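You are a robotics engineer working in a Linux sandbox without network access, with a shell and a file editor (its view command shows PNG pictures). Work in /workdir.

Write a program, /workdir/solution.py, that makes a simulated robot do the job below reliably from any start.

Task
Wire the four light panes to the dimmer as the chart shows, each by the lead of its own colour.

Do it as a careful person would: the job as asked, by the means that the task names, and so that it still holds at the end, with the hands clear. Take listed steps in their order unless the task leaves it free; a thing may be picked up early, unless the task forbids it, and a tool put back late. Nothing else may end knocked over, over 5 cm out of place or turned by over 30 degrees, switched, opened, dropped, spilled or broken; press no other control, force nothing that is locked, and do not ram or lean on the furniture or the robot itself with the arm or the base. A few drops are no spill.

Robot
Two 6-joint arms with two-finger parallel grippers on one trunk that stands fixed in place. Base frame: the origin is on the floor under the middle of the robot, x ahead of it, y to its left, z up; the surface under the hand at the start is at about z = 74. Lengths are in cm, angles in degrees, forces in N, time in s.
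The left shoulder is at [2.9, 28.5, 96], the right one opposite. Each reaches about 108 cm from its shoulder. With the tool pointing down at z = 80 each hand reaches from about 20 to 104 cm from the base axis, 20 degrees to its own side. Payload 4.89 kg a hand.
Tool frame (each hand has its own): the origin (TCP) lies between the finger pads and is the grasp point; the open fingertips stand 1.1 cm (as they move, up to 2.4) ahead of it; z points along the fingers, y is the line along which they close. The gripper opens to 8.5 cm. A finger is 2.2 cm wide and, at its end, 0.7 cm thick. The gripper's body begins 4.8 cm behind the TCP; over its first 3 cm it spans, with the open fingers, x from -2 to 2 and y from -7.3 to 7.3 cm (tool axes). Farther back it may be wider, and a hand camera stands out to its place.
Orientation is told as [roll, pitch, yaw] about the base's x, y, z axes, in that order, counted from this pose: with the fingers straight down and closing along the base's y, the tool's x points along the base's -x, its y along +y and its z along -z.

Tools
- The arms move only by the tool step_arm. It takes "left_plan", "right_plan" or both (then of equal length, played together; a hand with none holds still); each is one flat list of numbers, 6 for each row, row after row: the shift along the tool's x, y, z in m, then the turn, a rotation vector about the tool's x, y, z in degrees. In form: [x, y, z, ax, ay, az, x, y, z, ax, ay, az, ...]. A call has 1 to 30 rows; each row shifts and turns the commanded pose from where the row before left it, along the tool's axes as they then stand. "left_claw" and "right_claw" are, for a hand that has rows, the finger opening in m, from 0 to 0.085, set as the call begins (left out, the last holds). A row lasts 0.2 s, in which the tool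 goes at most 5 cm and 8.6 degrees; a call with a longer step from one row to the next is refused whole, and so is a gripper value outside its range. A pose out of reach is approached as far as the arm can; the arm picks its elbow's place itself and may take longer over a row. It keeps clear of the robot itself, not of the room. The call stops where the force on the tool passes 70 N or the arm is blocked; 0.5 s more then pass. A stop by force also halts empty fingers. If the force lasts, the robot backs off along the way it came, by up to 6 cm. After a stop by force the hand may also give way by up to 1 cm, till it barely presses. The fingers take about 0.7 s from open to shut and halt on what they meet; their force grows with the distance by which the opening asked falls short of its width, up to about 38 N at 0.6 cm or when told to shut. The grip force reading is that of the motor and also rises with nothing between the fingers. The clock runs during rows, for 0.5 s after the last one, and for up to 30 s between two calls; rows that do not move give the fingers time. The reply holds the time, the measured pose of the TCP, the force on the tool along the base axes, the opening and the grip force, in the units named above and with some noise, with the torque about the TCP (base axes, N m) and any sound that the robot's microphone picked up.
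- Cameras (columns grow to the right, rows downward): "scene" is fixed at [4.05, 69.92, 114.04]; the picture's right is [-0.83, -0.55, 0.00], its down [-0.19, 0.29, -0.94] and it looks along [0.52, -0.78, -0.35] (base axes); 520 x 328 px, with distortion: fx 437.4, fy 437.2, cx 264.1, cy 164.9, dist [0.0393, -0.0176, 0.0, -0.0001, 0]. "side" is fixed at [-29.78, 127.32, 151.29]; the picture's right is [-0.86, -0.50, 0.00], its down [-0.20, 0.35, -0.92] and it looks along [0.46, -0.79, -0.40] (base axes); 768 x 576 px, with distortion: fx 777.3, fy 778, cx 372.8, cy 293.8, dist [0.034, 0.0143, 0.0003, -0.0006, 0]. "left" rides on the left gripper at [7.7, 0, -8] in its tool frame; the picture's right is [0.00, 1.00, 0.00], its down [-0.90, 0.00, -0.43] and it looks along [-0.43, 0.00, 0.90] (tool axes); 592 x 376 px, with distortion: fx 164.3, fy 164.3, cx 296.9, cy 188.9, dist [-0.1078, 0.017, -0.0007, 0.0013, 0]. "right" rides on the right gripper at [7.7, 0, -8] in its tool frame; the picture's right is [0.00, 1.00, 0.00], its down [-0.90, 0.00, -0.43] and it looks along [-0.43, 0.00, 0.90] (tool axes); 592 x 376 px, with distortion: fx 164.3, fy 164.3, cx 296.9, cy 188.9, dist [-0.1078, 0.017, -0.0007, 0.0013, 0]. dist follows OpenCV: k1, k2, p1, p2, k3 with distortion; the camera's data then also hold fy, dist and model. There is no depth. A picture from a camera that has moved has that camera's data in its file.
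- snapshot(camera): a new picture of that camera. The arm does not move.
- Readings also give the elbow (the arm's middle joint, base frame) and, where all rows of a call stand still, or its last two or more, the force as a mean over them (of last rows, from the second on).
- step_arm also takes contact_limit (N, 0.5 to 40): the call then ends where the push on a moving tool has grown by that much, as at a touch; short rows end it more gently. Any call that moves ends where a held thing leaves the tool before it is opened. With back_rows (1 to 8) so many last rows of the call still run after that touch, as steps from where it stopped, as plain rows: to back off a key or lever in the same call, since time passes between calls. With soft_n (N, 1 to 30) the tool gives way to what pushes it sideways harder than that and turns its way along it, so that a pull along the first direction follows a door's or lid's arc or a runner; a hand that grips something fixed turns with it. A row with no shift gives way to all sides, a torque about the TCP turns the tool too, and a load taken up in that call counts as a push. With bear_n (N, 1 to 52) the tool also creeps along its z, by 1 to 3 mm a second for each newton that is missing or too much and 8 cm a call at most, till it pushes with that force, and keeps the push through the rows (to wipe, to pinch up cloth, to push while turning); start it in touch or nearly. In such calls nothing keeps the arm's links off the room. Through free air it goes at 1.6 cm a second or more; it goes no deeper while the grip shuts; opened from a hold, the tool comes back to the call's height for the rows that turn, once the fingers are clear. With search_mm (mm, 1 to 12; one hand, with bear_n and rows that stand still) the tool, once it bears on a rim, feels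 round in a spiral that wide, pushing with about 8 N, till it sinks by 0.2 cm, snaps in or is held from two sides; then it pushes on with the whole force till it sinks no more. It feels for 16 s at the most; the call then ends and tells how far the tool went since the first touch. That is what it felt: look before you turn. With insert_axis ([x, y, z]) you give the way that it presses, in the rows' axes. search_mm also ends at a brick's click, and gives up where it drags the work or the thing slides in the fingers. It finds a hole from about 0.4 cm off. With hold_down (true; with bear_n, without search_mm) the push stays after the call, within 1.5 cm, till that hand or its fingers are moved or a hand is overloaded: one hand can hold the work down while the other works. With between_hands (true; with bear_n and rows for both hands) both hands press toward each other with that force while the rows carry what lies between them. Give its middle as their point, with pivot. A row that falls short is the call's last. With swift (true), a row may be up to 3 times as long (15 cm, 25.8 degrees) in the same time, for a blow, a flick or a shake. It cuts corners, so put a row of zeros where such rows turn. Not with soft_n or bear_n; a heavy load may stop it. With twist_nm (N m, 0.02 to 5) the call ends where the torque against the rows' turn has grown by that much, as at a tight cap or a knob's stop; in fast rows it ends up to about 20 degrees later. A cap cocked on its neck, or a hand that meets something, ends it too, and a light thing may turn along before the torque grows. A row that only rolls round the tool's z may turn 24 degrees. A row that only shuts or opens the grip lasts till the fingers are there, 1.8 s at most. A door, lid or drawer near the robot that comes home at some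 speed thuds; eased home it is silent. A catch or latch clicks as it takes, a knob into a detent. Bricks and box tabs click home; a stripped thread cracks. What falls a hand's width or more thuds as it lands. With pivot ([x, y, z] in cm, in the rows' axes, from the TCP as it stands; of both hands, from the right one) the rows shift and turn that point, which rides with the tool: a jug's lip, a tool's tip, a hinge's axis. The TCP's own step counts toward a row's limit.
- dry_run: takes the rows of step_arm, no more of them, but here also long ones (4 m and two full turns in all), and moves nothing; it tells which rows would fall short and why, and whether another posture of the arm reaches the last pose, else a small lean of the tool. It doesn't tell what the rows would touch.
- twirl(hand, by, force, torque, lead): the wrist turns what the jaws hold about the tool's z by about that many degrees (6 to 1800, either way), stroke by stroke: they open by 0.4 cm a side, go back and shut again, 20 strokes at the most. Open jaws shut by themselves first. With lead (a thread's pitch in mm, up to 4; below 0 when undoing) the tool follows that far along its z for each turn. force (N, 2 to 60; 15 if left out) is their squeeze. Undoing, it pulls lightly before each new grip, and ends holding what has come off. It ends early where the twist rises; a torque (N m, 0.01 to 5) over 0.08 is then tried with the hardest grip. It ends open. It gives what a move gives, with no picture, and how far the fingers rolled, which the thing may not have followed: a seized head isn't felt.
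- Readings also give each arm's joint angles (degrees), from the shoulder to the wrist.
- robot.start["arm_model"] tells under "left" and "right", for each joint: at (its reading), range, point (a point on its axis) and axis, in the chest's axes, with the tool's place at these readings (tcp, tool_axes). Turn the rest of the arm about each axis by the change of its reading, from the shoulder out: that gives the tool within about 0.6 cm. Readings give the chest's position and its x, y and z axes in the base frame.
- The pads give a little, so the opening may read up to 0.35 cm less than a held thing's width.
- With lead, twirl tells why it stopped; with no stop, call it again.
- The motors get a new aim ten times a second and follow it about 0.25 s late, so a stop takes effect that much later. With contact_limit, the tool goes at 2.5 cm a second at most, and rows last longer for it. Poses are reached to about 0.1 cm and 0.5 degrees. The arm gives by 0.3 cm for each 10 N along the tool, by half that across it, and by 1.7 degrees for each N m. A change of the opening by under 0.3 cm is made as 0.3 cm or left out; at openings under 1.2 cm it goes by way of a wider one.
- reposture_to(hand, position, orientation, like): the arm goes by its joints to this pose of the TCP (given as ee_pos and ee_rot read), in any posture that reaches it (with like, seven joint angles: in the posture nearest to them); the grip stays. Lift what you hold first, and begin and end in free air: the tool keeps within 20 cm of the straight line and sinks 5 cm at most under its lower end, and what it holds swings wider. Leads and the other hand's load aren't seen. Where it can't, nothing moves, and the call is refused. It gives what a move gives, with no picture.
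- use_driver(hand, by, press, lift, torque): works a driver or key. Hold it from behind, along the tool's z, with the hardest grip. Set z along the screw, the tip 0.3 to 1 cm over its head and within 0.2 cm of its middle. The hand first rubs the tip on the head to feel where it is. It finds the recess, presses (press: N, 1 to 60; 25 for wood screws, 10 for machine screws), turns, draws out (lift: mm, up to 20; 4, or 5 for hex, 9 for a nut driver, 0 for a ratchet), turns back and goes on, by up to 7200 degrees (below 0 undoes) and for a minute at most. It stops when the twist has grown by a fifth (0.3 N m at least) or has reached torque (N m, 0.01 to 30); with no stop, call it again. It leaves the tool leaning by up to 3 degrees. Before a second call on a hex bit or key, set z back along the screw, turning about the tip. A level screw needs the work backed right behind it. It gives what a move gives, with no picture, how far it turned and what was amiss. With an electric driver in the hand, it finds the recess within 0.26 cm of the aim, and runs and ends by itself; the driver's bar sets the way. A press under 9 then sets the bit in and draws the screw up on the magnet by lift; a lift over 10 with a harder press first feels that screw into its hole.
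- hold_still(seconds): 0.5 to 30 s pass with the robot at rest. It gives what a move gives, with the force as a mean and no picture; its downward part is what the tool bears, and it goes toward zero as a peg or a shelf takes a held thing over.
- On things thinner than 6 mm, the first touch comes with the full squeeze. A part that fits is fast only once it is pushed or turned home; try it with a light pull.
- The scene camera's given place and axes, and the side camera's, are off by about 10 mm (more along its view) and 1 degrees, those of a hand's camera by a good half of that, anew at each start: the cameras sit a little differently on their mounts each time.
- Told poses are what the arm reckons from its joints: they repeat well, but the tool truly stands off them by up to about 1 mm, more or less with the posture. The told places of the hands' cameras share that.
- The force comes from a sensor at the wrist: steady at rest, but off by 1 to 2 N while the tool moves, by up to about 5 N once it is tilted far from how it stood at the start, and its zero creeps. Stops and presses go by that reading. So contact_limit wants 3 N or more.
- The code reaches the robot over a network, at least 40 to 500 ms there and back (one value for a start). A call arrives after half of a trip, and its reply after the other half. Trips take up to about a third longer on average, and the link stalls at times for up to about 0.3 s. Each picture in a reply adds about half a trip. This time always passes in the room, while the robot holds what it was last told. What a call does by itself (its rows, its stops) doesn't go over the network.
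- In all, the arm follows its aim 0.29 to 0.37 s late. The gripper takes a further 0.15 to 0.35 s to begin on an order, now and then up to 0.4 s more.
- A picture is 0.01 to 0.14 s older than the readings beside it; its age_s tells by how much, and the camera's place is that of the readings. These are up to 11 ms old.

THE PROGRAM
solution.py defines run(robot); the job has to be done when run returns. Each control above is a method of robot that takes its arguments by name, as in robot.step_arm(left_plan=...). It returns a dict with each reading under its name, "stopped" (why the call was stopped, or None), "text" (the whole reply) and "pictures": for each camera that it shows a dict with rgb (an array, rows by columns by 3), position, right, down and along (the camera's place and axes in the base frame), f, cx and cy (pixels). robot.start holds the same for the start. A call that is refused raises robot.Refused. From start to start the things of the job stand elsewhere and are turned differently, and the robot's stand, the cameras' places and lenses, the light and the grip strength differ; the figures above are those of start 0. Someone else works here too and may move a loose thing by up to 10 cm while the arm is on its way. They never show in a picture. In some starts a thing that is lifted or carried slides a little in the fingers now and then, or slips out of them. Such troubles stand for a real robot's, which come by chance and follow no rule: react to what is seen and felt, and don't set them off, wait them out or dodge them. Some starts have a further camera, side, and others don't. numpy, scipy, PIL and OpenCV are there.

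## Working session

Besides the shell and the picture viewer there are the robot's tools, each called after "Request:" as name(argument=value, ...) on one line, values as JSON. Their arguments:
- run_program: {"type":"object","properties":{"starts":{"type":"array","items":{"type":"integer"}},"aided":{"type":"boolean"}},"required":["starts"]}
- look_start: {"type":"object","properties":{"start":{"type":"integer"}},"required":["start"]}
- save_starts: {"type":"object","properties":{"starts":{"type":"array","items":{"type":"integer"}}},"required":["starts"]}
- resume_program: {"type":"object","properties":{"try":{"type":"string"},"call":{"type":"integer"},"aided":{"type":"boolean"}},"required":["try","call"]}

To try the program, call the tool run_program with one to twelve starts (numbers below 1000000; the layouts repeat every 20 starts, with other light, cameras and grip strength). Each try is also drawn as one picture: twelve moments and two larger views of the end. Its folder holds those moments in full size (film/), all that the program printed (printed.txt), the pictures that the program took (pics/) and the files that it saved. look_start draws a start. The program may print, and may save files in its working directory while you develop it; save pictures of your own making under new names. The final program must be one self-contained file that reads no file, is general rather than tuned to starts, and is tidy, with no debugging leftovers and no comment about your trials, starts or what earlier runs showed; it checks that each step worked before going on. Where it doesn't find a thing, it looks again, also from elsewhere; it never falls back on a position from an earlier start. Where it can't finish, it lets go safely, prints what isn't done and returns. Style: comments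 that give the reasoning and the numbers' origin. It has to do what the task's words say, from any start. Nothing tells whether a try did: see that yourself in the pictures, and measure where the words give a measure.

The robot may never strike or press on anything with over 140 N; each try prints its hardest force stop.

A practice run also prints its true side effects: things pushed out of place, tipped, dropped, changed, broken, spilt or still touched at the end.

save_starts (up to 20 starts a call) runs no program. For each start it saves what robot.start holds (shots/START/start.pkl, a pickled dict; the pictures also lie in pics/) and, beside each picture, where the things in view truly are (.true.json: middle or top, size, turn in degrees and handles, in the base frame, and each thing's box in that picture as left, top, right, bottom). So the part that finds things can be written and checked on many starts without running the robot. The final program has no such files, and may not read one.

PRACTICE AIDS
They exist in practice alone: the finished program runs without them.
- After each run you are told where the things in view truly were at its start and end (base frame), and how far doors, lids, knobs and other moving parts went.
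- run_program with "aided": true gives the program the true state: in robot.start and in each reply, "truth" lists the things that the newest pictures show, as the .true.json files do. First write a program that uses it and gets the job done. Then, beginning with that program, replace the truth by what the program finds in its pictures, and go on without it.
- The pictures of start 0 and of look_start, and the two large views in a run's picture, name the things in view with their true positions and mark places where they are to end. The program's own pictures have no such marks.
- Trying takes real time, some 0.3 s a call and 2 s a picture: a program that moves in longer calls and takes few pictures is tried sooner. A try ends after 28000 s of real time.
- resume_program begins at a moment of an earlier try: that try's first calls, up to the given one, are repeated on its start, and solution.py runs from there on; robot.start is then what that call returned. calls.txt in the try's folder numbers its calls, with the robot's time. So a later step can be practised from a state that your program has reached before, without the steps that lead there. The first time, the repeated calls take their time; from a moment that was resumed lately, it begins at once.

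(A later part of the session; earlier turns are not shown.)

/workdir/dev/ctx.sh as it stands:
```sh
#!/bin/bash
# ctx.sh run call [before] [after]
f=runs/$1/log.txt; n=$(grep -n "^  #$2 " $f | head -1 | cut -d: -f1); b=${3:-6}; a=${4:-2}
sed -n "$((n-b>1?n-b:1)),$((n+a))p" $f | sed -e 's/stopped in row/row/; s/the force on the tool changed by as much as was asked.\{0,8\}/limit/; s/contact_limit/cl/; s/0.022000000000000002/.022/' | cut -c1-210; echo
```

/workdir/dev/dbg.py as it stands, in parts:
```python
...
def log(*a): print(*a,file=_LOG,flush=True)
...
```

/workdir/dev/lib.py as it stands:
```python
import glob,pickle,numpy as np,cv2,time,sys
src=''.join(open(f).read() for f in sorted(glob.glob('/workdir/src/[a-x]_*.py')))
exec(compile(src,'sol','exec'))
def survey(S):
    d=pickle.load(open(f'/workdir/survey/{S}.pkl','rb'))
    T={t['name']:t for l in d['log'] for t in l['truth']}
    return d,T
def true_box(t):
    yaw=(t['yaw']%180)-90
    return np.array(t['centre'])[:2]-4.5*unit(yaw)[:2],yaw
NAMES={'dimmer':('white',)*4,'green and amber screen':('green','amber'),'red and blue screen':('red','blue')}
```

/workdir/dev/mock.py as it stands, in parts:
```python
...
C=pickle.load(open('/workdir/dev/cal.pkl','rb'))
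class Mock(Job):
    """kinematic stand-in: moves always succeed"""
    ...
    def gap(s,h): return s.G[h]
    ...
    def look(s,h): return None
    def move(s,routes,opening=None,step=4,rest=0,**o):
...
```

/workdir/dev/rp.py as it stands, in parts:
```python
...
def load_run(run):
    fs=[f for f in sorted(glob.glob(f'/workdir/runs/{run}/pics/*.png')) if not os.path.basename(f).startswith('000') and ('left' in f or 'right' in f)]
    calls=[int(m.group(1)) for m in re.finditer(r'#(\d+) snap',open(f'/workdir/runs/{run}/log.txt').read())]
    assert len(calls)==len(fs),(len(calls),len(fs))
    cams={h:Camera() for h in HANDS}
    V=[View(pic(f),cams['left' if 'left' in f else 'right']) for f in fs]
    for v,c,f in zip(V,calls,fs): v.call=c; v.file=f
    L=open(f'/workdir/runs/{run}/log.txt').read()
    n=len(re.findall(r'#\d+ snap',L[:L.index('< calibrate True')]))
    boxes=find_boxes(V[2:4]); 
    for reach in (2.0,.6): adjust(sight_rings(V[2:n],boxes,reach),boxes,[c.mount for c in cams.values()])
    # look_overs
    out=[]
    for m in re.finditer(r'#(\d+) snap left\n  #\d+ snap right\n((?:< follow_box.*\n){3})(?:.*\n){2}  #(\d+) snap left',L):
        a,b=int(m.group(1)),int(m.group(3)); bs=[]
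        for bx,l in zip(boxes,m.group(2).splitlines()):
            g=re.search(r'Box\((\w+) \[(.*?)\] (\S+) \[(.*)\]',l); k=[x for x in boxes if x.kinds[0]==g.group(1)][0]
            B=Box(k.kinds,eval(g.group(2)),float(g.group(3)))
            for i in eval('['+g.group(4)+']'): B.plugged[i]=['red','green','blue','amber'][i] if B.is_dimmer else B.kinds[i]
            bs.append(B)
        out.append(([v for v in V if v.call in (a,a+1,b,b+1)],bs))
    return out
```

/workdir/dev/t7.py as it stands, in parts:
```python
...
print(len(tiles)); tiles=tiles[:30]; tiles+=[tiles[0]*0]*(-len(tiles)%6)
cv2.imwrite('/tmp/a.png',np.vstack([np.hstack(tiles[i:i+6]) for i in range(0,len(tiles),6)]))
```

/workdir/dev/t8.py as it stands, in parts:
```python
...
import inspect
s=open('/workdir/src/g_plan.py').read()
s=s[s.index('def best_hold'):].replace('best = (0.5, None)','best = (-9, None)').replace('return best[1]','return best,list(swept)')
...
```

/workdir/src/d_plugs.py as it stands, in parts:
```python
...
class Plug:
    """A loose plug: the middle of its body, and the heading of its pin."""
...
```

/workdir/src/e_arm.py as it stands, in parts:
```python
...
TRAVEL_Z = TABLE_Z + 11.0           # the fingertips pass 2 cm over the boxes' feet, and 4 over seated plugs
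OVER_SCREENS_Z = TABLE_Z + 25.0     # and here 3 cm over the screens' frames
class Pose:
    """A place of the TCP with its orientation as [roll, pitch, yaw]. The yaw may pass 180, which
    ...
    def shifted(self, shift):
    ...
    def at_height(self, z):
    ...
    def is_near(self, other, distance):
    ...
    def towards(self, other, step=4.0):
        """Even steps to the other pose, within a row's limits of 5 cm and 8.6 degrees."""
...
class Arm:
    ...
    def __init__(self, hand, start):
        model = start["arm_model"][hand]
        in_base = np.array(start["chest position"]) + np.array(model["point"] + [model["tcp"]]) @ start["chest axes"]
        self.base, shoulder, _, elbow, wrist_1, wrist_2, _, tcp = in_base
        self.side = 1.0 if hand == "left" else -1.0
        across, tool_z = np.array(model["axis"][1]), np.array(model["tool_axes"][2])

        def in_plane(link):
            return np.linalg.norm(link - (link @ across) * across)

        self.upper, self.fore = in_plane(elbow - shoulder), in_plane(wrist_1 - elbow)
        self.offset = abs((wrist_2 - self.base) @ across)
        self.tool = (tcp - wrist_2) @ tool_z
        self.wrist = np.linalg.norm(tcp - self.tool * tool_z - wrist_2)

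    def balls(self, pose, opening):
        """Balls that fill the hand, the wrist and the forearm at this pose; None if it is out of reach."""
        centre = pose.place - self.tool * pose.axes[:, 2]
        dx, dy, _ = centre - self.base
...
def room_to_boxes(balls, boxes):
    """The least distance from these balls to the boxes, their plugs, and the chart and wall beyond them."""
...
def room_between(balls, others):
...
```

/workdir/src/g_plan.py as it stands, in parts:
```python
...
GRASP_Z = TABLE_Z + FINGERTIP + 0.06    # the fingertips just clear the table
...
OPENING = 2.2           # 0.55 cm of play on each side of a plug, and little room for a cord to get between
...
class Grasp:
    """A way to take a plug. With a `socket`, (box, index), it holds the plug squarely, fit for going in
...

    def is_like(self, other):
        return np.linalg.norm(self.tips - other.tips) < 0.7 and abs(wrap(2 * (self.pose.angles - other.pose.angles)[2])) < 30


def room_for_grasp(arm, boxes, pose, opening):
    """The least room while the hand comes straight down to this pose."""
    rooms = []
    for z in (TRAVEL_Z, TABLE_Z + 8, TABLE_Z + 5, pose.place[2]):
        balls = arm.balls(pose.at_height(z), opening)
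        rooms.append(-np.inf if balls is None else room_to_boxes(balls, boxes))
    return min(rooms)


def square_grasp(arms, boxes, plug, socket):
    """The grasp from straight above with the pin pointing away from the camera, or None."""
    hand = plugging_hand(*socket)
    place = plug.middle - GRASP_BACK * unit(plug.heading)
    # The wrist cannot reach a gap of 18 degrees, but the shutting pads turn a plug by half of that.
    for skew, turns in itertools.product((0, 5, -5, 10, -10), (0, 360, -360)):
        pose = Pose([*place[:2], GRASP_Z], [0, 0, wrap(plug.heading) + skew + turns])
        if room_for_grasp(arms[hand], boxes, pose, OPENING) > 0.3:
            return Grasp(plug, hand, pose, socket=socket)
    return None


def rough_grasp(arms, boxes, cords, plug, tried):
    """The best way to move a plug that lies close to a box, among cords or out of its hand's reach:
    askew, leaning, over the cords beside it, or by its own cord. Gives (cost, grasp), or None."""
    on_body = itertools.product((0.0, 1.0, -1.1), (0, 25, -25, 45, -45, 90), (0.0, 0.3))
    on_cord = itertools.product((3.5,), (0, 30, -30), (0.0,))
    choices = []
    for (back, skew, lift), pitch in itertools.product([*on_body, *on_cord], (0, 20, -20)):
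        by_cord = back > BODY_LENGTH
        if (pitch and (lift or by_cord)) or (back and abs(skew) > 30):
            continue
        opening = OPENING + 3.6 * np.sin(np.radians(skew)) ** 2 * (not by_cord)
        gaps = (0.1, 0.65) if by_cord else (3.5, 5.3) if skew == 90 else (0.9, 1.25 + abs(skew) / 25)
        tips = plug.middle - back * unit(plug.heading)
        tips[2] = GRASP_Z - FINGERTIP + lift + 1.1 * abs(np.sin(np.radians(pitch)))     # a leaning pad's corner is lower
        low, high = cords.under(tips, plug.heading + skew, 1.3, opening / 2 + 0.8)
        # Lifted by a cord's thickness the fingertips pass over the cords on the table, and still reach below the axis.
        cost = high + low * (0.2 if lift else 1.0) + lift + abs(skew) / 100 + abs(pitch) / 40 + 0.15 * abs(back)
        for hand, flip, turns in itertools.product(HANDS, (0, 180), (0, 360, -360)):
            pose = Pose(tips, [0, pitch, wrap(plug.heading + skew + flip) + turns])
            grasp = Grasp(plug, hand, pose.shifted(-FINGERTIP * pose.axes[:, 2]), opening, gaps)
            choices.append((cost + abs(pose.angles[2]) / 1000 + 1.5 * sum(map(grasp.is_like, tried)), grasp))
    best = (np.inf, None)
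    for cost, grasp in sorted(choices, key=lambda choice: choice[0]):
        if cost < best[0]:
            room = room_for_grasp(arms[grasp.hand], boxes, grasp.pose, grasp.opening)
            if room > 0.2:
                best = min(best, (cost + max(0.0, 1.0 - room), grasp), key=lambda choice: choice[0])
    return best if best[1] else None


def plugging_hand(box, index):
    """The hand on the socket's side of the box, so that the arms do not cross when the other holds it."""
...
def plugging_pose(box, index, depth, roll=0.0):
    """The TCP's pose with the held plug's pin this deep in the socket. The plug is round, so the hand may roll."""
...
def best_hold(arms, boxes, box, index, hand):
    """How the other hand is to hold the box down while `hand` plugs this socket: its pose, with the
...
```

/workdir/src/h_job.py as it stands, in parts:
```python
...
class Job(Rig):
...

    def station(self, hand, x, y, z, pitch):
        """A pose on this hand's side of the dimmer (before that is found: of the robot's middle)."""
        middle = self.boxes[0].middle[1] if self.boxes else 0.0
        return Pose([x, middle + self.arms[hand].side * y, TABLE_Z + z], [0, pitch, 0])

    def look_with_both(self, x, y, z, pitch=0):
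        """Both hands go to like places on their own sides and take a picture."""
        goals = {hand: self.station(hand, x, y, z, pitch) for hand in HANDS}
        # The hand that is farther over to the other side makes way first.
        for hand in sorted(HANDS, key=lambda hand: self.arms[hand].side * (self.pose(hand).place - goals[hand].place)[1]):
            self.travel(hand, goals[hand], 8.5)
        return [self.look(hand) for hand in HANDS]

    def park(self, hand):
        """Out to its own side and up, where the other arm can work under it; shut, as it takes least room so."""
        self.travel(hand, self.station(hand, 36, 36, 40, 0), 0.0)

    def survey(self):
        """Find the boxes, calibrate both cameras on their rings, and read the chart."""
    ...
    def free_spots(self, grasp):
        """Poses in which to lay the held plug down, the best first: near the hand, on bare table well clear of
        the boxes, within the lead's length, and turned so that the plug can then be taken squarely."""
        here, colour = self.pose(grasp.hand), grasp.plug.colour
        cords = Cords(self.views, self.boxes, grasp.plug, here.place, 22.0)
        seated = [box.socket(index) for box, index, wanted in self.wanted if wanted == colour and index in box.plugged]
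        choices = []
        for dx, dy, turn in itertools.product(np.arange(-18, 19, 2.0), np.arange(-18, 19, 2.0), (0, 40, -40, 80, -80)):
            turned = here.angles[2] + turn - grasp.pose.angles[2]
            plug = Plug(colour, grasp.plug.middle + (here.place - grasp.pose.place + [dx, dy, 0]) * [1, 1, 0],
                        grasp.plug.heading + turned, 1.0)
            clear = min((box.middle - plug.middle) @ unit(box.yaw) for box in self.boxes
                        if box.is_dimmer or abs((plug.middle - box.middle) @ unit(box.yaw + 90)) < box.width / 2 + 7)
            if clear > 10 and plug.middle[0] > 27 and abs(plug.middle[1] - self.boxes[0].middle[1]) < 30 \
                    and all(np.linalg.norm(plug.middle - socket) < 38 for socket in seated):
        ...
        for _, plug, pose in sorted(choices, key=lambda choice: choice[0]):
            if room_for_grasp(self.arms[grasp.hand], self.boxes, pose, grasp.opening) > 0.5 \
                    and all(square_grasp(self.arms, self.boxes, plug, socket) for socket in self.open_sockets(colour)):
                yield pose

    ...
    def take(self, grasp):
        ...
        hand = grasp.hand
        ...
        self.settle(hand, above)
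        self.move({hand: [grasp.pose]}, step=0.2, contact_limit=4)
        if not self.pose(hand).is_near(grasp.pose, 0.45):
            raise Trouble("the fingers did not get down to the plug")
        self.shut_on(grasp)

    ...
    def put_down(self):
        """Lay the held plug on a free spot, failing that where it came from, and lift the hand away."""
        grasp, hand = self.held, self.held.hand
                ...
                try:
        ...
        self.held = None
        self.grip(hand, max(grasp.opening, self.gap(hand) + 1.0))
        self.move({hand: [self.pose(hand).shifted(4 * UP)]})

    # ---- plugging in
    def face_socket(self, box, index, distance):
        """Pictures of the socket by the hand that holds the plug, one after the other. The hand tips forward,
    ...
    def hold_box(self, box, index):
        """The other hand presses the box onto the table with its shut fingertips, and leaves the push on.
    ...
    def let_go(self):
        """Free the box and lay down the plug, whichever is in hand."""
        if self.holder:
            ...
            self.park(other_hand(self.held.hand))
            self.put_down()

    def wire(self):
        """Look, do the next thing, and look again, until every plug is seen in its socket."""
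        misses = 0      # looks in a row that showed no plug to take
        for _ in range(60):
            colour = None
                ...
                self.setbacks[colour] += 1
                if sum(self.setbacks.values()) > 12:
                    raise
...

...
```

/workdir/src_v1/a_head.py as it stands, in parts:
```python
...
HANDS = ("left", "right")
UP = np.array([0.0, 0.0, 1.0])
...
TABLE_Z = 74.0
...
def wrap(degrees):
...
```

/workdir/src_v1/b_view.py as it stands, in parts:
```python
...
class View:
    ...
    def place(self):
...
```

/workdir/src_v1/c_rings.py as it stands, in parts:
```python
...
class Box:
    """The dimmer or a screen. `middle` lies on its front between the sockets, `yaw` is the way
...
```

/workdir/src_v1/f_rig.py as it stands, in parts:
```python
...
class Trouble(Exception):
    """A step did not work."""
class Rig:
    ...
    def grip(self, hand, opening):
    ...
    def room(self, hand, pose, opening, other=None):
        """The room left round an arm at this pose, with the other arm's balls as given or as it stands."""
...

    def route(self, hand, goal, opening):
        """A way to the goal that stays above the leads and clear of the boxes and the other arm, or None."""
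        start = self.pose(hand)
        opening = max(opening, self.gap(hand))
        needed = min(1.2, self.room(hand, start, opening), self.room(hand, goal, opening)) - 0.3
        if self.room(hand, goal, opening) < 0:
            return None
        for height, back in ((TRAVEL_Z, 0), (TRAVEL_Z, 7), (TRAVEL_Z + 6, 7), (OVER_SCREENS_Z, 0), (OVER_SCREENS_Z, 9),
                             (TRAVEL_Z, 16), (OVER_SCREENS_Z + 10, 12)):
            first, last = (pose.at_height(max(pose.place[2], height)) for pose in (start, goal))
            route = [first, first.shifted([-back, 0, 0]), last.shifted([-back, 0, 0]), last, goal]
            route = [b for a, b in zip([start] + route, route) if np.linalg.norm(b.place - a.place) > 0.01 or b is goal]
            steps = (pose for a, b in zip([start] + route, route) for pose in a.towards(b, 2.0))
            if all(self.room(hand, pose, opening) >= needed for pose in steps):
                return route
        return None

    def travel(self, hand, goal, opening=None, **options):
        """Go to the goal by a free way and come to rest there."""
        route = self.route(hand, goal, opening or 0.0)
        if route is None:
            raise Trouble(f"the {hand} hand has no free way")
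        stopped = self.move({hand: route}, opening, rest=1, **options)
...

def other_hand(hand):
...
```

```bash
cd /workdir/dev && python - <<'E'
from mock import *
def mk(S):
    d,T=survey(S); M,bs=C[S]; J=Mock(d['start']); J.boxes=[Box(*b) for b in bs]; return J
def cands(J,hand,goal,opening):
    start=J.pose(hand); print(' ends',J.room(hand,start,opening).round(2),np.round(J.room(hand,goal,opening),2))
    for height, back in ((TRAVEL_Z, 0), (TRAVEL_Z, 7), (TRAVEL_Z + 6, 7), (OVER_SCREENS_Z, 0), (OVER_SCREENS_Z, 9),(TRAVEL_Z, 16), (OVER_SCREENS_Z + 10, 12)):
        first, last = (pose.at_height(max(pose.place[2], height)) for pose in (start, goal))
        route = [first, first.shifted([-back, 0, 0]), last.shifted([-back, 0, 0]), last, goal]
        print('  ',height,back,[round(float(min(J.room(hand,p,opening) for p in a.towards(b,2.0))),2) for a,b in zip([start]+route,route)])
for S,k,i in ((9,0,1),(18,0,2),(8,1,0),(18,1,0)):
    J=mk(S); b=J.boxes[k]; hand=plugging_hand(b,i); o=other_hand(hand)
    J.P={h:J.station(h,47,14,24,0) for h in HANDS}; J.park(o)
    J.P[hand]=Pose([40,0,GRASP_Z],[0,0,-80]); J.G[hand]=1.08; J.held=Grasp(Plug('red',np.zeros(3),0,1),hand,J.P[hand])
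    next(J.face_socket(b,i,26.0)); print(S,J.P[hand].place.round(1),J.P[hand].angles)
    pose,roll=best_hold(J.arms,J.boxes,b,i,hand); print(pose.place.round(1),pose.angles.round(),roll)
    if k==0:
        J.hold_box(b,i); next(J.face_socket(b,i,19.5)); cands(J,hand,plugging_pose(b,i,-.8,roll),1.08)
    else: cands(J,o,pose.at_height(max(pose.place[2] + 3, TRAVEL_Z)),0)
J=mk(13); print(J.boxes[0].middle, J.arms['right'].base,J.arms['right'].tool,J.arms['right'].offset)
for x in (34,36,38,40,42):
  for y in (-10,-14,-18,-24,-28):
    print(x,y,[p for p in (-50,-45,-40,-35,-30,-25) if J.arms['right'].balls(Pose([x,y,91],[0,p,0]),8.5) is None],end='; ')
  print()
E
```

```text
9 [44.9  4.6 90.4] [  0.        -30.         -0.5219558]
[56.7 -6.5 82.6] [-24. -24.  89.] -12.0
 ends 2.96 2.06
   85.0 0 [2.96, 2.96, 0.57, 0.57, 0.66]
   85.0 7 [2.96, 4.24, 4.27, 0.57, 0.66]
   91.0 7 [3.09, 4.58, 5.11, 2.97, 0.58]
   99.0 0 [3.09, 7.74, 5.56, 5.56, 0.56]
   99.0 9 [3.09, 7.83, 7.86, 5.56, 0.56]
   85.0 16 [2.96, 4.43, 9.86, 0.57, 0.66]
   109.0 12 [3.09, 11.73, 12.1, 10.89, 0.55]
18 [43.9 -2.  90.4] [  0.         -30.          -9.73835951]
[59.8  2.8 82.8] [-24.   0. -10.] 12.0
 ends 2.67 1.62
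   85.0 0 [2.67, 2.67, 0.66, 0.66, 0.84]
   85.0 7 [2.67, 4.06, 4.67, 0.66, 0.84]
   91.0 7 [2.93, 5.23, 6.41, 3.14, 0.74]
   99.0 0 [3.03, 6.25, 5.54, 5.54, 0.71]
   99.0 9 [3.03, 6.97, 7.27, 5.54, 0.71]
   85.0 16 [2.67, 4.27, 11.64, 0.66, 0.84]
   109.0 12 [3.06, 2.76, 2.69, 5.35, 0.7]
8 [40.2 28.1 90.6] [  0.         -30.          13.65969947]
[54.9 17.9 82.7] [ -8. -33.  71.] 0.0
 ends 4.73 1.9
   85.0 0 [4.73, 4.73, 0.36, 1.9, 1.9]
   85.0 7 [4.73, 4.33, -3.22, 1.9, 1.9]
   91.0 7 [4.73, 4.33, -3.35, 2.9, 1.9]
   99.0 0 [4.73, 4.73, 0.14, 4.73, 1.9]
   99.0 9 [4.73, 4.33, -4.69, 4.73, 1.9]
   85.0 16 [4.73, -inf, -inf, 0.77, 1.9]
   109.0 12 [4.73, -inf, -5.5, 5.82, 1.9]
18 [45.8 35.1 90.5] [  0.         -30.         -13.18114134]
[54.3 19.3 82.6] [ -8. -33.  44.] 0.0
 ends 4.95 1.9
   85.0 0 [4.95, 4.95, 0.69, 1.9, 1.9]
   85.0 7 [4.95, 4.61, -2.93, 1.9, 1.9]
   91.0 7 [4.95, 4.61, -3.07, 2.94, 1.9]
   99.0 0 [4.95, 4.95, 0.46, 4.79, 1.9]
   99.0 9 [4.95, 4.61, -4.4, 4.79, 1.9]
   85.0 16 [4.95, -inf, -inf, 1.9, 1.9]
   109.0 12 [4.95, -inf, -5.5, 9.67, 1.9]
[55.15330308 -9.58235244 78.29132641] [  6.0268 -41.9876  96.    ] 24.197342382000002 13.417055231199999
34 -10 []; 34 -14 []; 34 -18 [-50]; 34 -24 [-50, -45, -40, -35, -30]; 34 -28 [-50, -45, -40, -35, -30, -25]; 
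36 -10 []; 36 -14 []; 36 -18 []; 36 -24 [-50, -45, -40, -35]; 36 -28 [-50, -45, -40, -35, -30]; 
38 -10 []; 38 -14 []; 38 -18 []; 38 -24 [-50, -45, -40]; 38 -28 [-50, -45, -40, -35, -30]; 
40 -10 []; 40 -14 []; 40 -18 []; 40 -24 [-50, -45, -40]; 40 -28 [-50, -45, -40, -35]; 
42 -10 []; 42 -14 []; 42 -18 []; 42 -24 [-50]; 42 -28 [-50, -45, -40]; 
```

```bash
cd /workdir && python - <<'E'
p='src/f_rig.py'; s=open(p).read()
a=s.index('    def route('); b=s.index('    def travel(')
s=s[:a]+'''    def route(self, hand, goal, opening):
        """A way to the goal that stays above the leads and clear of the boxes and the other arm, or None.
        The first that is about as roomy as its ends is taken, failing that the roomiest."""
        start = self.pose(hand)
        opening = max(opening, self.gap(hand))
        if self.room(hand, goal, opening) < 0:
            return None
        best = (0.1, None)
        for height, back in ((TRAVEL_Z, 0), (TRAVEL_Z, 7), (TRAVEL_Z + 6, 7), (OVER_SCREENS_Z, 0), (OVER_SCREENS_Z, 9),
                             (OVER_SCREENS_Z, -6), (TRAVEL_Z, 16), (OVER_SCREENS_Z + 10, 12)):
            first, last = (pose.at_height(max(pose.place[2], height)) for pose in (start, goal))
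            route = [first, first.shifted([-back, 0, 0]), last.shifted([-back, 0, 0]), last, goal]
            route = [b for a, b in zip([start] + route, route) if np.linalg.norm(b.place - a.place) > 0.01 or b is goal]
            steps = [start] + [pose for a, b in zip([start] + route, route) for pose in a.towards(b, 2.0)]
            # The arm may stand a hair beyond the limits that plans keep to; that must not hold it there.
            rooms = list(itertools.dropwhile(np.isinf, (self.room(hand, pose, opening) for pose in steps)))
            if min(rooms) >= min(1.2, rooms[0], rooms[-1]) - 0.3:
                return route
            best = max(best, (min(rooms), route), key=lambda choice: choice[0])
        return best[1]

'''+s[b:]
open(p,'w').write(s)
p='src/h_job.py'; s=open(p).read()
old=s[s.index('    def look_with_both'):s.index('    def park')]
new='''    def look_with_both(self, x, y, z, pitch=0):
        """Both hands go to like places on their own sides and take a picture."""
        # The hand that is farther over to the other side makes way first.
        for hand in sorted(HANDS, key=lambda hand: self.arms[hand].side * (self.pose(hand).place - self.station(hand, x, y, z).place)[1]):
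            # Near its shoulder a hand cannot tip as far forward, and near a box it has to stay higher.
            goals = [self.station(hand, x, y, z + higher, pitch * share) for higher in (0, 5, 10) for share in (1.0, 0.8, 0.6)]
            self.travel(hand, next((goal for goal in goals if self.room(hand, goal, 8.5) > 1.0), goals[0]), 8.5)
        return [self.look(hand) for hand in HANDS]

'''
s=s.replace(old,new).replace('def station(self, hand, x, y, z, pitch):','def station(self, hand, x, y, z, pitch=0):').replace('self.station(hand, 36, 36, 40, 0)','self.station(hand, 36, 36, 40)')
open(p,'w').write(s)
E
cd dev; (python mock.py 0 1 2 3 4 5 6 7 8 9 > /tmp/m1 & python mock.py 10 11 12 13 14 15 16 17 18 19 > /tmp/m2; wait); cat /tmp/m1 /tmp/m2
```

```text
 0 ok2R ok2R ok2R ok2R ok2 ok2 ok2 ok2 10
 1 ok4R ok2R ok2R ok2 ok2 ok2 ok2 ok2 15
 2 ok2 ok2R ok2R ok2R ok2 ok2 ok2 ok2 9
 3 ok2R ok2R ok2R ok2R ok2 ok2 ok2 ok2 12
 4 ok2R ok4R ok2R ok2R ok2 ok2 ok2 ok2 10
 5 ok4R ok2R ok2R ok2 ok2 ok2 ok2 ok2 9
 6 ok2R ok2R ok2R ok2R ok2 ok2 ok2 ok2 9
 7 ok4R ok4R ok4R ok2 ok2 ok2 ok2 ok2 11
 8 ok2R ok2R ok4R ok2R ok4 ok2 ok2 ok2 6
 9 ok4R ok4R ok2R ok2 ok2 ok2 ok2 ok2 13
10 ok2R ok2R ok2R ok2R ok2 ok2 ok2 ok2 6
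11 ok2R ok2R ok2R ok2R ok2 ok2 ok2 ok2 10
12 ok2R ok2R ok2R ok2R ok2 ok2 ok2 ok2 5
13 ok2R ok2R ok2R ok2R ok2 ok2 ok2 ok2 9
14 ok4R ok4R ok2R ok2 ok2 ok2 ok2 ok2 9
15 ok2R ok2R ok2R ok2R ok2 ok2 ok2 ok2 9
16 ok4R ok4R ok2R ok2 ok2 ok2 ok2 ok2 10
17 ok2R ok4R ok2R ok2R ok4 ok2 ok2 ok2 7
18 ok2 ok2R ok4R ok4R ok4 ok2 ok2 ok2 10
19 ok2R ok2R ok2R ok2R ok2 ok2 ok2 ok2 11
```

```bash
cd /workdir; dev/ctx.sh 015_start2 378 8 3; dev/ctx.sh 015_start2 417 8 3; dev/ctx.sh 015_start3 323 8 2;  grep -n "STOP" runs/015_start3/log.txt | grep -v limit; dev/ctx.sh 015_start3 400 8 1; dev/ctx.sh 015_start7 104 8 1; dev/ctx.sh 015_start7 327 6 6
```

```text
  #372 t837/1014 R 18r [34.55,6.41,84.95] [-0.3,-0.3,-122.7] F[0.0,0.3,1.0] g2.2 {'right_claw': 0.022} 
  #373 snap right
< aim Grasp(right amber [34.00,5.92] h-128 s0.91 to=('green', 1) [34.16,6.12,76.47] [0,0,-122] o2.2) 
  #374 t840/1016 R 3r [34.21,6.15,80.47] [-0.1,0.2,-122.7] F[-0.7,0.6,1.3] g2.2 {'cl': 6} 
  #375 snap right
< aim Grasp(right amber [34.04,5.89] h-126 s0.89 to=('green', 1) [34.19,6.09,76.47] [0,0,-121] o2.2) 
  #376 t843/1020 R 2r [34.15,6.08,77.42] [0.2,-0.1,-120.7] F[0.0,0.7,5.5] g2.2 {'cl': 6} 
  #377 t844/1024 R 2r [34.17,6.11,77.30] [0.2,-0.1,-120.7] F[-0.8,0.0,5.8] g2.2 {'cl': 8} 
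  #378 t845/1027 R 5r [34.22,6.12,77.21] [-0.2,0.0,-121.1] F[0.0,0.5,4.5] g2.2 {'cl': 4} STOP row 4 (right hand): limit
! TROUBLE in take : the fingers did not get down to the plug
> look_over ((47 14 24))
  #379 t851/1031 R 25r [36.86,-13.33,90.90] [0.0,-40.3,-0.2] F[1.7,1.7,0.1] g8.47 {'right_claw': 0.085} 

  #411 t921/1111 L 10r [35.94,36.63,113.95] [0.0,-0.1,0.2] F[1.1,0.4,-0.8] g8.53  
  #412 t925/1113 R 18r [35.20,6.83,85.04] [-0.1,-0.2,-125.2] F[0.0,0.5,1.0] g2.23 {'right_claw': 0.022} 
  #413 snap right
< aim Grasp(right amber [34.76,6.59] h-130 s0.87 to=('green', 1) [34.93,6.78,76.47] [0,0,-120] o2.2) 
  #414 t928/1115 R 3r [34.91,6.83,80.48] [0.0,0.1,-120.7] F[0.2,1.0,1.0] g2.23 {'cl': 6} 
  #415 snap right
< aim Grasp(right amber [34.80,6.56] h-129 s0.88 to=('green', 1) [34.96,6.75,76.47] [0,0,-124] o2.2) 
  #416 t930/1118 R 2r [34.94,6.73,77.26] [0.0,0.0,-124.0] F[0.2,0.7,1.8] g2.23 {'cl': 6} 
  #417 t932/1120 R 4r [34.98,6.75,77.15] [0.0,0.0,-124.0] F[0.5,0.8,2.9] g2.23 {'cl': 4} STOP row 4 (right hand): limit
! TROUBLE in take : the fingers did not get down to the plug
> look_over ((47 14 24))
  #418 t937/1124 R 25r [37.01,-13.29,90.97] [0.4,-40.1,-0.3] F[1.9,1.8,0.5] g8.53 {'right_claw': 0.085} 

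  #321 snap left
  #322 snap right
< pairings ((Plug(red [33.72,-33.49,74.55] h-75 s0.98) red 0))
< pairings ((Plug(amber [33.14,10.38,74.55] h-100 s0.98) white 3) (Plug(amber [43.19,14.53,74.55] h-32 s0.98) green 1))
< pairings ((Plug(green [31.85,29.07,74.55] h87 s0.94) green 0))
< pairings ((Plug(blue [41.86,-28.39,74.55] h2 s0.98) red 1) (Plug(blue [30.44,-12.53,74.55] h78 s0.97) white 2))
< choose Grasp(left red [33.72,-33.49] h-75 s0.98 to=('red', 0) [33.66,-33.25,76.47] [0,0,-75] o2.2) 
> take (Grasp(left red [33.72,-33.49] h-75 s0.98 to=('red', 0) [33.66,-33.25,76.47] [0,0,-75] o2.2))
  #323 t692/791 R 10r [35.98,-36.20,113.98] [-0.1,0.0,0.1] F[1.2,-0.2,-0.4] g8.53  
! TROUBLE in take : the left hand has no free way
> look_over ((47 14 24))

  #394 snap left
< aim Grasp(left green [35.56,13.63] h38 s0.95 to=('green', 0) [35.37,13.47,76.47] [0,0,38] o2.2) 
  #395 t844/980 L 3r [35.34,13.46,80.45] [0.2,0.3,37.5] F[0.3,-0.3,0.2] g2.16 {'cl': 6} 
  #396 snap left
< aim Grasp(left green [35.53,13.67] h38 s0.95 to=('green', 0) [35.34,13.51,76.47] [0,0,38] o2.2) 
  #397 t846/982 L 2r [35.35,13.49,77.24] [0.0,-0.2,37.5] F[-0.3,0.0,0.0] g2.16 {'cl': 6} 
  #398 t848/984 L 4r [35.38,13.47,76.63] [0.0,-0.2,37.5] F[-0.2,0.6,1.0] g2.16 {'cl': 4} STOP row 4 (left hand): limit
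  #399 t849/987 L 1r [35.46,13.45,77.26] [0.1,0.0,37.0] F[0.5,0.0,-1.1] g0.32 {'left_claw': 0.0} STOP row 1 (left hand): the force on the tool passed its limit at 70 N (the readings are from a
  #400 t850/989 L 1r [35.47,13.40,77.45] [0.0,0.1,37.0] F[-1.4,-0.3,2.6] g2.2 {'left_claw': 0.022} 
! TROUBLE in take : the fingers shut to 0.32 cm, which is not the plug's width

< pairings ((Plug(green [36.13,-10.42,74.55] h82 s0.95) green 0))
< pairings ((Plug(blue [35.46,-4.98,74.55] h87 s0.98) red 1) (Plug(blue [30.84,-3.88,74.55] h92 s0.98) white 2))
< choose Grasp(left red [51.37,4.08] h-100 s0.86 to=None [50.91,4.76,76.70] [0,-20,-56] o4.0) 
> take (Grasp(left red [51.37,4.08] h-100 s0.86 to=None [50.91,4.76,76.70] [0,-20,-56] o4.0))
  #101 t251/216 R 10r [35.93,-36.62,113.92] [0.0,0.1,-0.3] F[0.0,-0.6,-1.3] g8.52  
  #102 t255/217 L 12r [50.85,4.79,85.22] [-0.1,-20.1,-55.6] F[-0.5,0.8,1.3] g4.0 {'left_claw': 0.04} 
  #103 snap left
< aim Grasp(left red [51.30,3.94] h-100 s0.85 to=None [50.83,4.62,76.70] [0,-20,-56] o4.0) 
  #104 t260/222 L 3r [50.94,4.60,78.40] [-0.3,-20.5,-55.5] F[-1.8,-0.1,1.2] g4.0 {'cl': 6} STOP row 3 (left hand): limit
! TROUBLE in take : something is in the way of the fingers

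< aim Grasp(left red [51.42,3.93] h-102 s0.89 to=None [51.42,3.93,76.47] [0,0,-14] o5.8) 
  #323 t841/807 L 3r [51.44,3.98,77.25] [-0.1,0.0,-13.8] F[-0.3,0.1,1.1] g5.84 {'cl': 6} 
  #324 t843/809 L 4r [51.47,3.96,76.47] [0.4,0.0,-13.5] F[0.1,0.2,1.0] g5.84 {'cl': 4} 
  #325 t846/814 L 1r [51.50,3.84,76.90] [0.2,-0.1,-13.5] F[-0.2,-1.5,10.3] g3.6 {'left_claw': 0.0} 
  #326 t847/818 R 3r [35.94,-36.64,113.96] [0.3,0.2,0.0] F[0.3,-0.1,-1.5] g8.52  
> put_down ()
  #327 t852/833 L 9r [51.37,3.86,80.34] [0.2,-0.1,-13.6] F[-2.9,-1.0,-2.7] g3.6 {'cl': 6.522} STOP row 2 (left hand): limit
! TROUBLE in carry : the left hand did not arrive: row 2 (left hand): limitmmanded pose now lies on the row's line, as far along as the tool got
! TROUBLE in carry : the left hand has no free way
  #328 t855/840 L 1r [51.51,3.83,76.96] [0.2,-0.2,-13.6] F[-1.8,-2.0,1.6] g3.6 {'cl': 6} 
  #329 t857/845 L 1r [51.51,3.81,76.94] [0.2,-0.1,-13.6] F[-1.2,0.4,-0.5] g5.76 {'left_claw': 0.058} 
  #330 t858/845 L 1r [51.44,3.86,80.79] [0.2,-0.2,-13.6] F[-0.7,0.4,0.4] g5.76  
> look_over ((47 14 24))
```

```bash
cd /workdir; cat > dev/pic.py <<'E'
# pic.py run scale cols call...: tiles the pictures of these calls (upper part), enlarged
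import sys,re,glob,os,cv2,numpy as np
run=sys.argv[1]; sc=float(sys.argv[2]); cols=int(sys.argv[3])
fs=[f for f in sorted(glob.glob(f'/workdir/runs/{run}/pics/*.png')) if not os.path.basename(f).startswith('000') and ('left' in f or 'right' in f)]
calls=[int(m.group(1)) for m in re.finditer(r'#(\d+) snap',open(f'/workdir/runs/{run}/log.txt').read())]
assert len(fs)==len(calls),(len(fs),len(calls))
T=[]
for a in sys.argv[4:]:
    c=int(a.rstrip('c')); k=int(np.argmin(np.abs(np.array(calls)-c))); im=cv2.imread(fs[k])
    im=cv2.resize(im[100:250,197:397],None,fx=sc*2.96,fy=sc*2.96*260/444,interpolation=cv2.INTER_CUBIC) if a.endswith('cc') else cv2.resize(im[95:225,149:445],None,fx=2*sc,fy=2*sc,interpolation=cv2.INTER_CUBIC) if a.endswith('c') else cv2.resize(im[:260],None,fx=sc,fy=sc,interpolation=cv2.INTER_CUBIC)
    cv2.putText(im,f'#{calls[k]}',(3,14),0,.5,(0,255,255),1); T.append(im)
T+=[T[0]*0]*(-len(T)%cols)
cv2.imwrite('/tmp/a.png',np.vstack([np.hstack(T[i:i+cols]) for i in range(0,len(T),cols)]))
E
grep -n "snap" runs/015_start2/log.txt | sed -n '/#36[0-9]\|#37[0-9]/p'; python dev/pic.py 015_start2 1.2 2 369 370 373c 375c 413c 415c
```

```text
588:  #365 snap left
589:  #366 snap right
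595:  #369 snap left
596:  #370 snap right
605:  #373 snap right
608:  #375 snap right
```

View /tmp/a.png

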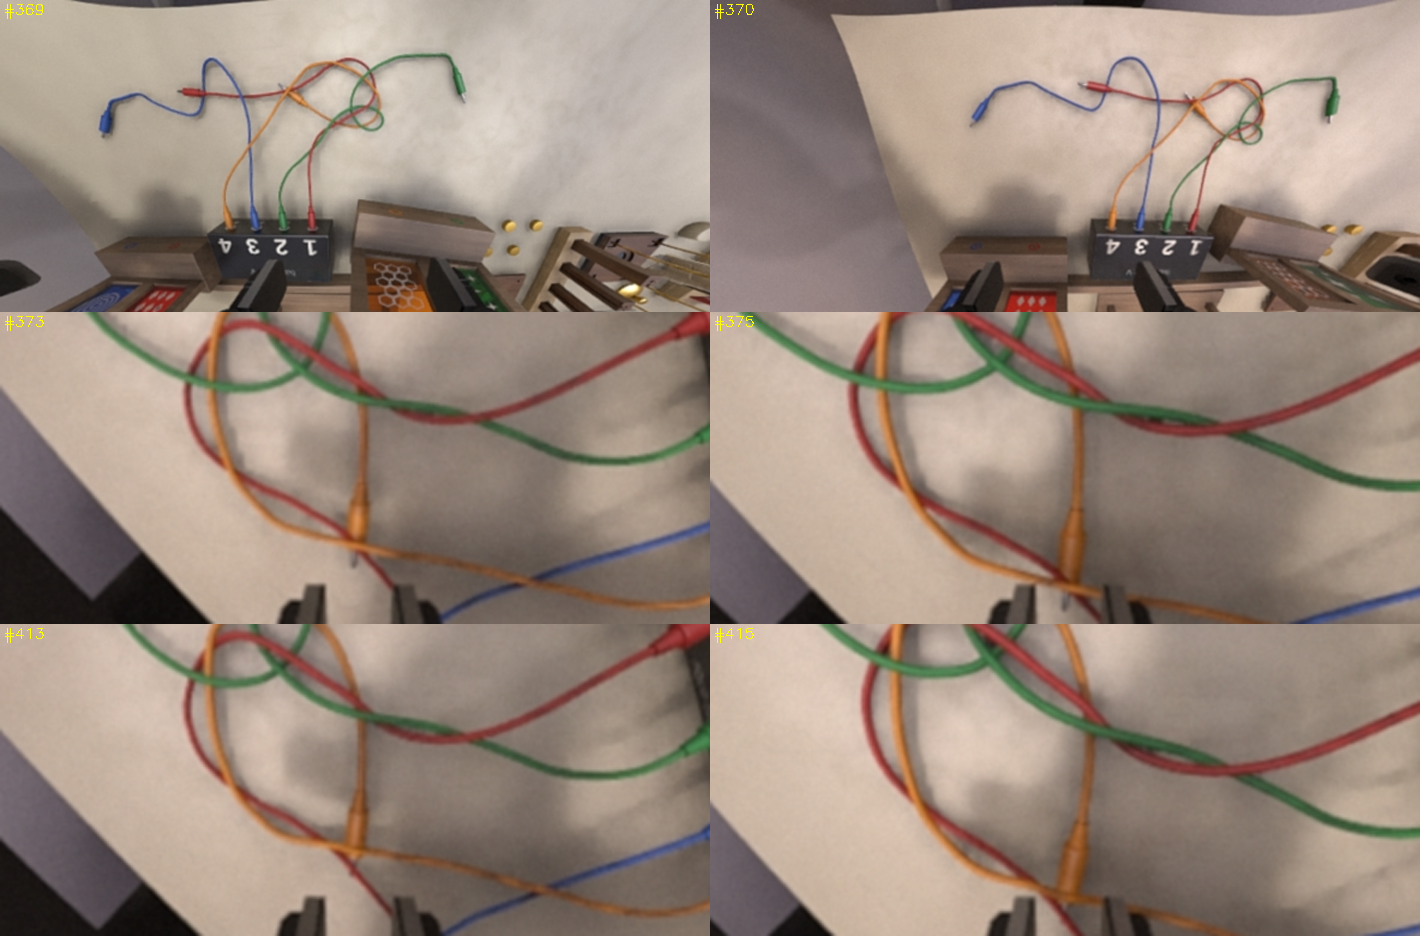

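```bash
cd /workdir && python - <<'E'
def sub(p,*pairs):
    s=open(p).read()
    for a,b in pairs:
        assert s.count(a)==1,(p,a,s.count(a))
        s=s.replace(a,b)
    open(p,'w').write(s)
sub('src/e_arm.py',('''        self.wrist = np.linalg.norm(tcp - self.tool * tool_z - wrist_2)
''','''        self.wrist = np.linalg.norm(tcp - self.tool * tool_z - wrist_2)
        # Out to its own side and up, where the other arm can work under it.
        self.parked = Pose([36, 38 * self.side, TABLE_Z + 44], [0, 0, 0])
        self.parked_balls = self.balls(self.parked, 0.0)
'''))
sub('src/g_plan.py',('''def room_for_grasp(arm, boxes, pose, opening):
    """The least room while the hand comes straight down to this pose."""
    rooms = []
    for z in (TRAVEL_Z, TABLE_Z + 8, TABLE_Z + 5, pose.place[2]):
        balls = arm.balls(pose.at_height(z), opening)
        rooms.append(-np.inf if balls is None else room_to_boxes(balls, boxes))
    return min(rooms)
''','''def room_for_grasp(arms, hand, boxes, pose, opening):
    """The least room while the hand comes straight down to this pose, with the other one parked."""
    way = [arms[hand].balls(pose.at_height(z), opening) for z in (TRAVEL_Z + 1, TABLE_Z + 8, TABLE_Z + 5, pose.place[2])]
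    if any(balls is None for balls in way):
        return -np.inf
    return min(room_to_boxes(np.vstack(way), boxes), room_between(way[0], arms[other_hand(hand)].parked_balls) - 1.0)
'''),
('room_for_grasp(arms[hand], boxes, pose, OPENING)','room_for_grasp(arms, hand, boxes, pose, OPENING)'),
('room_for_grasp(arms[grasp.hand], boxes,','room_for_grasp(arms, grasp.hand, boxes,'),
('''    def is_like(self, other):
        return np.linalg.norm(self.tips - other.tips) < 0.7 and abs(wrap(2 * (self.pose.angles - other.pose.angles)[2])) < 30
''','''    def is_like(self, other):
        """Whether the other was much the same grasp. There is only one square one, even if the plug got a nudge."""
        near = np.linalg.norm(self.tips - other.tips) < (2.0 if self.socket and other.socket else 0.7)
        return near and self.plug.colour == other.plug.colour and abs(wrap(2 * (self.pose.angles - other.pose.angles)[2])) < 30
'''))
sub('src/h_job.py',('''        """Out to its own side and up, where the other arm can work under it; shut, as it takes least room so."""
        self.travel(hand, self.station(hand, 36, 36, 40), 0.0)''','''        self.travel(hand, self.arms[hand].parked, 0.0)'''),
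('room_for_grasp(self.arms[grasp.hand], self.boxes,','room_for_grasp(self.arms, grasp.hand, self.boxes,'),
('''        self.move({hand: [grasp.pose]}, step=0.2, contact_limit=4)
        if not self.pose(hand).is_near(grasp.pose, 0.45):
            raise Trouble("the fingers did not get down to the plug")
''','''        if self.move({hand: [grasp.pose]}, step=0.2, contact_limit=4):
            if not self.pose(hand).is_near(grasp.pose, 0.35):
                raise Trouble("the fingers did not get down to the plug")
            # A fingertip stands on a cord, and would pinch it against the table in shutting.
            self.move({hand: [self.pose(hand).shifted(0.15 * UP)]}, rest=1)
'''),
('''        self.grip(hand, max(grasp.opening, self.gap(hand) + 1.0))
        self.move({hand: [self.pose(hand).shifted(4 * UP)]})
''','''        self.grip(hand, max(grasp.opening, self.gap(hand) + 1.0))
'''),
('''        """Lay the held plug on a free spot, failing that where it came from, and lift the hand away."""''','''        """Lay the held plug on a free spot, failing that where it came from."""'''),
('''        """Free the box and lay down the plug, whichever is in hand."""''','''        """Free the box and lay down the plug, whichever is in hand, and lift the fingers clear."""'''),
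('''            self.put_down()

''','''            self.put_down()
        for hand in HANDS:
            if self.pose(hand).place[2] < TRAVEL_Z - 1:
                self.move({hand: [self.pose(hand).at_height(TRAVEL_Z)]})

'''),
('sum(self.setbacks.values()) > 12','sum(self.setbacks.values()) > 15'))
E
cd dev; (python mock.py 0 1 2 7 8 9 > /tmp/m1 & python mock.py 11 13 14 16 17 18 19 > /tmp/m2; wait); cat /tmp/m1 /tmp/m2; cd ..; dev/mk.sh dev/dbg.py
```

```text
 0 ok2R ok2R ok2R ok2R ok2 ok2 ok2 ok2 11
 1 ok4R ok2R ok2R ok4 ok2 ok2 ok2 ok2 17
 2 ok2 ok2R ok2R ok2R ok2 ok2 ok2 ok2 10
 7 ok4R ok4R ok4R ok2 ok2 ok2 ok2 ok2 11
 8 ok2R ok2R ok4R ok2R ok4 ok2 ok2 ok2 6
 9 ok4R ok4R ok2R ok2 ok2 ok2 ok2 ok2 15
11 ok2R ok2R ok2R ok2R ok2 ok2 ok2 ok2 11
13 ok2R ok2R ok2R ok2R ok2 ok2 ok2 ok2 12
14 ok4R ok4R ok2R ok2 ok2 ok2 ok2 ok2 11
16 ok4R ok4R ok2R ok2 ok2 ok2 ok2 ok2 12
17 ok2R ok4R ok2R ok2R ok4 ok2 ok2 ok2 8
18 ok2 ok2R ok4R ok2R ok4 ok2 ok2 ok2 13
19 ok2R ok2R ok2R ok2R ok2 ok2 ok2 ok2 12
```

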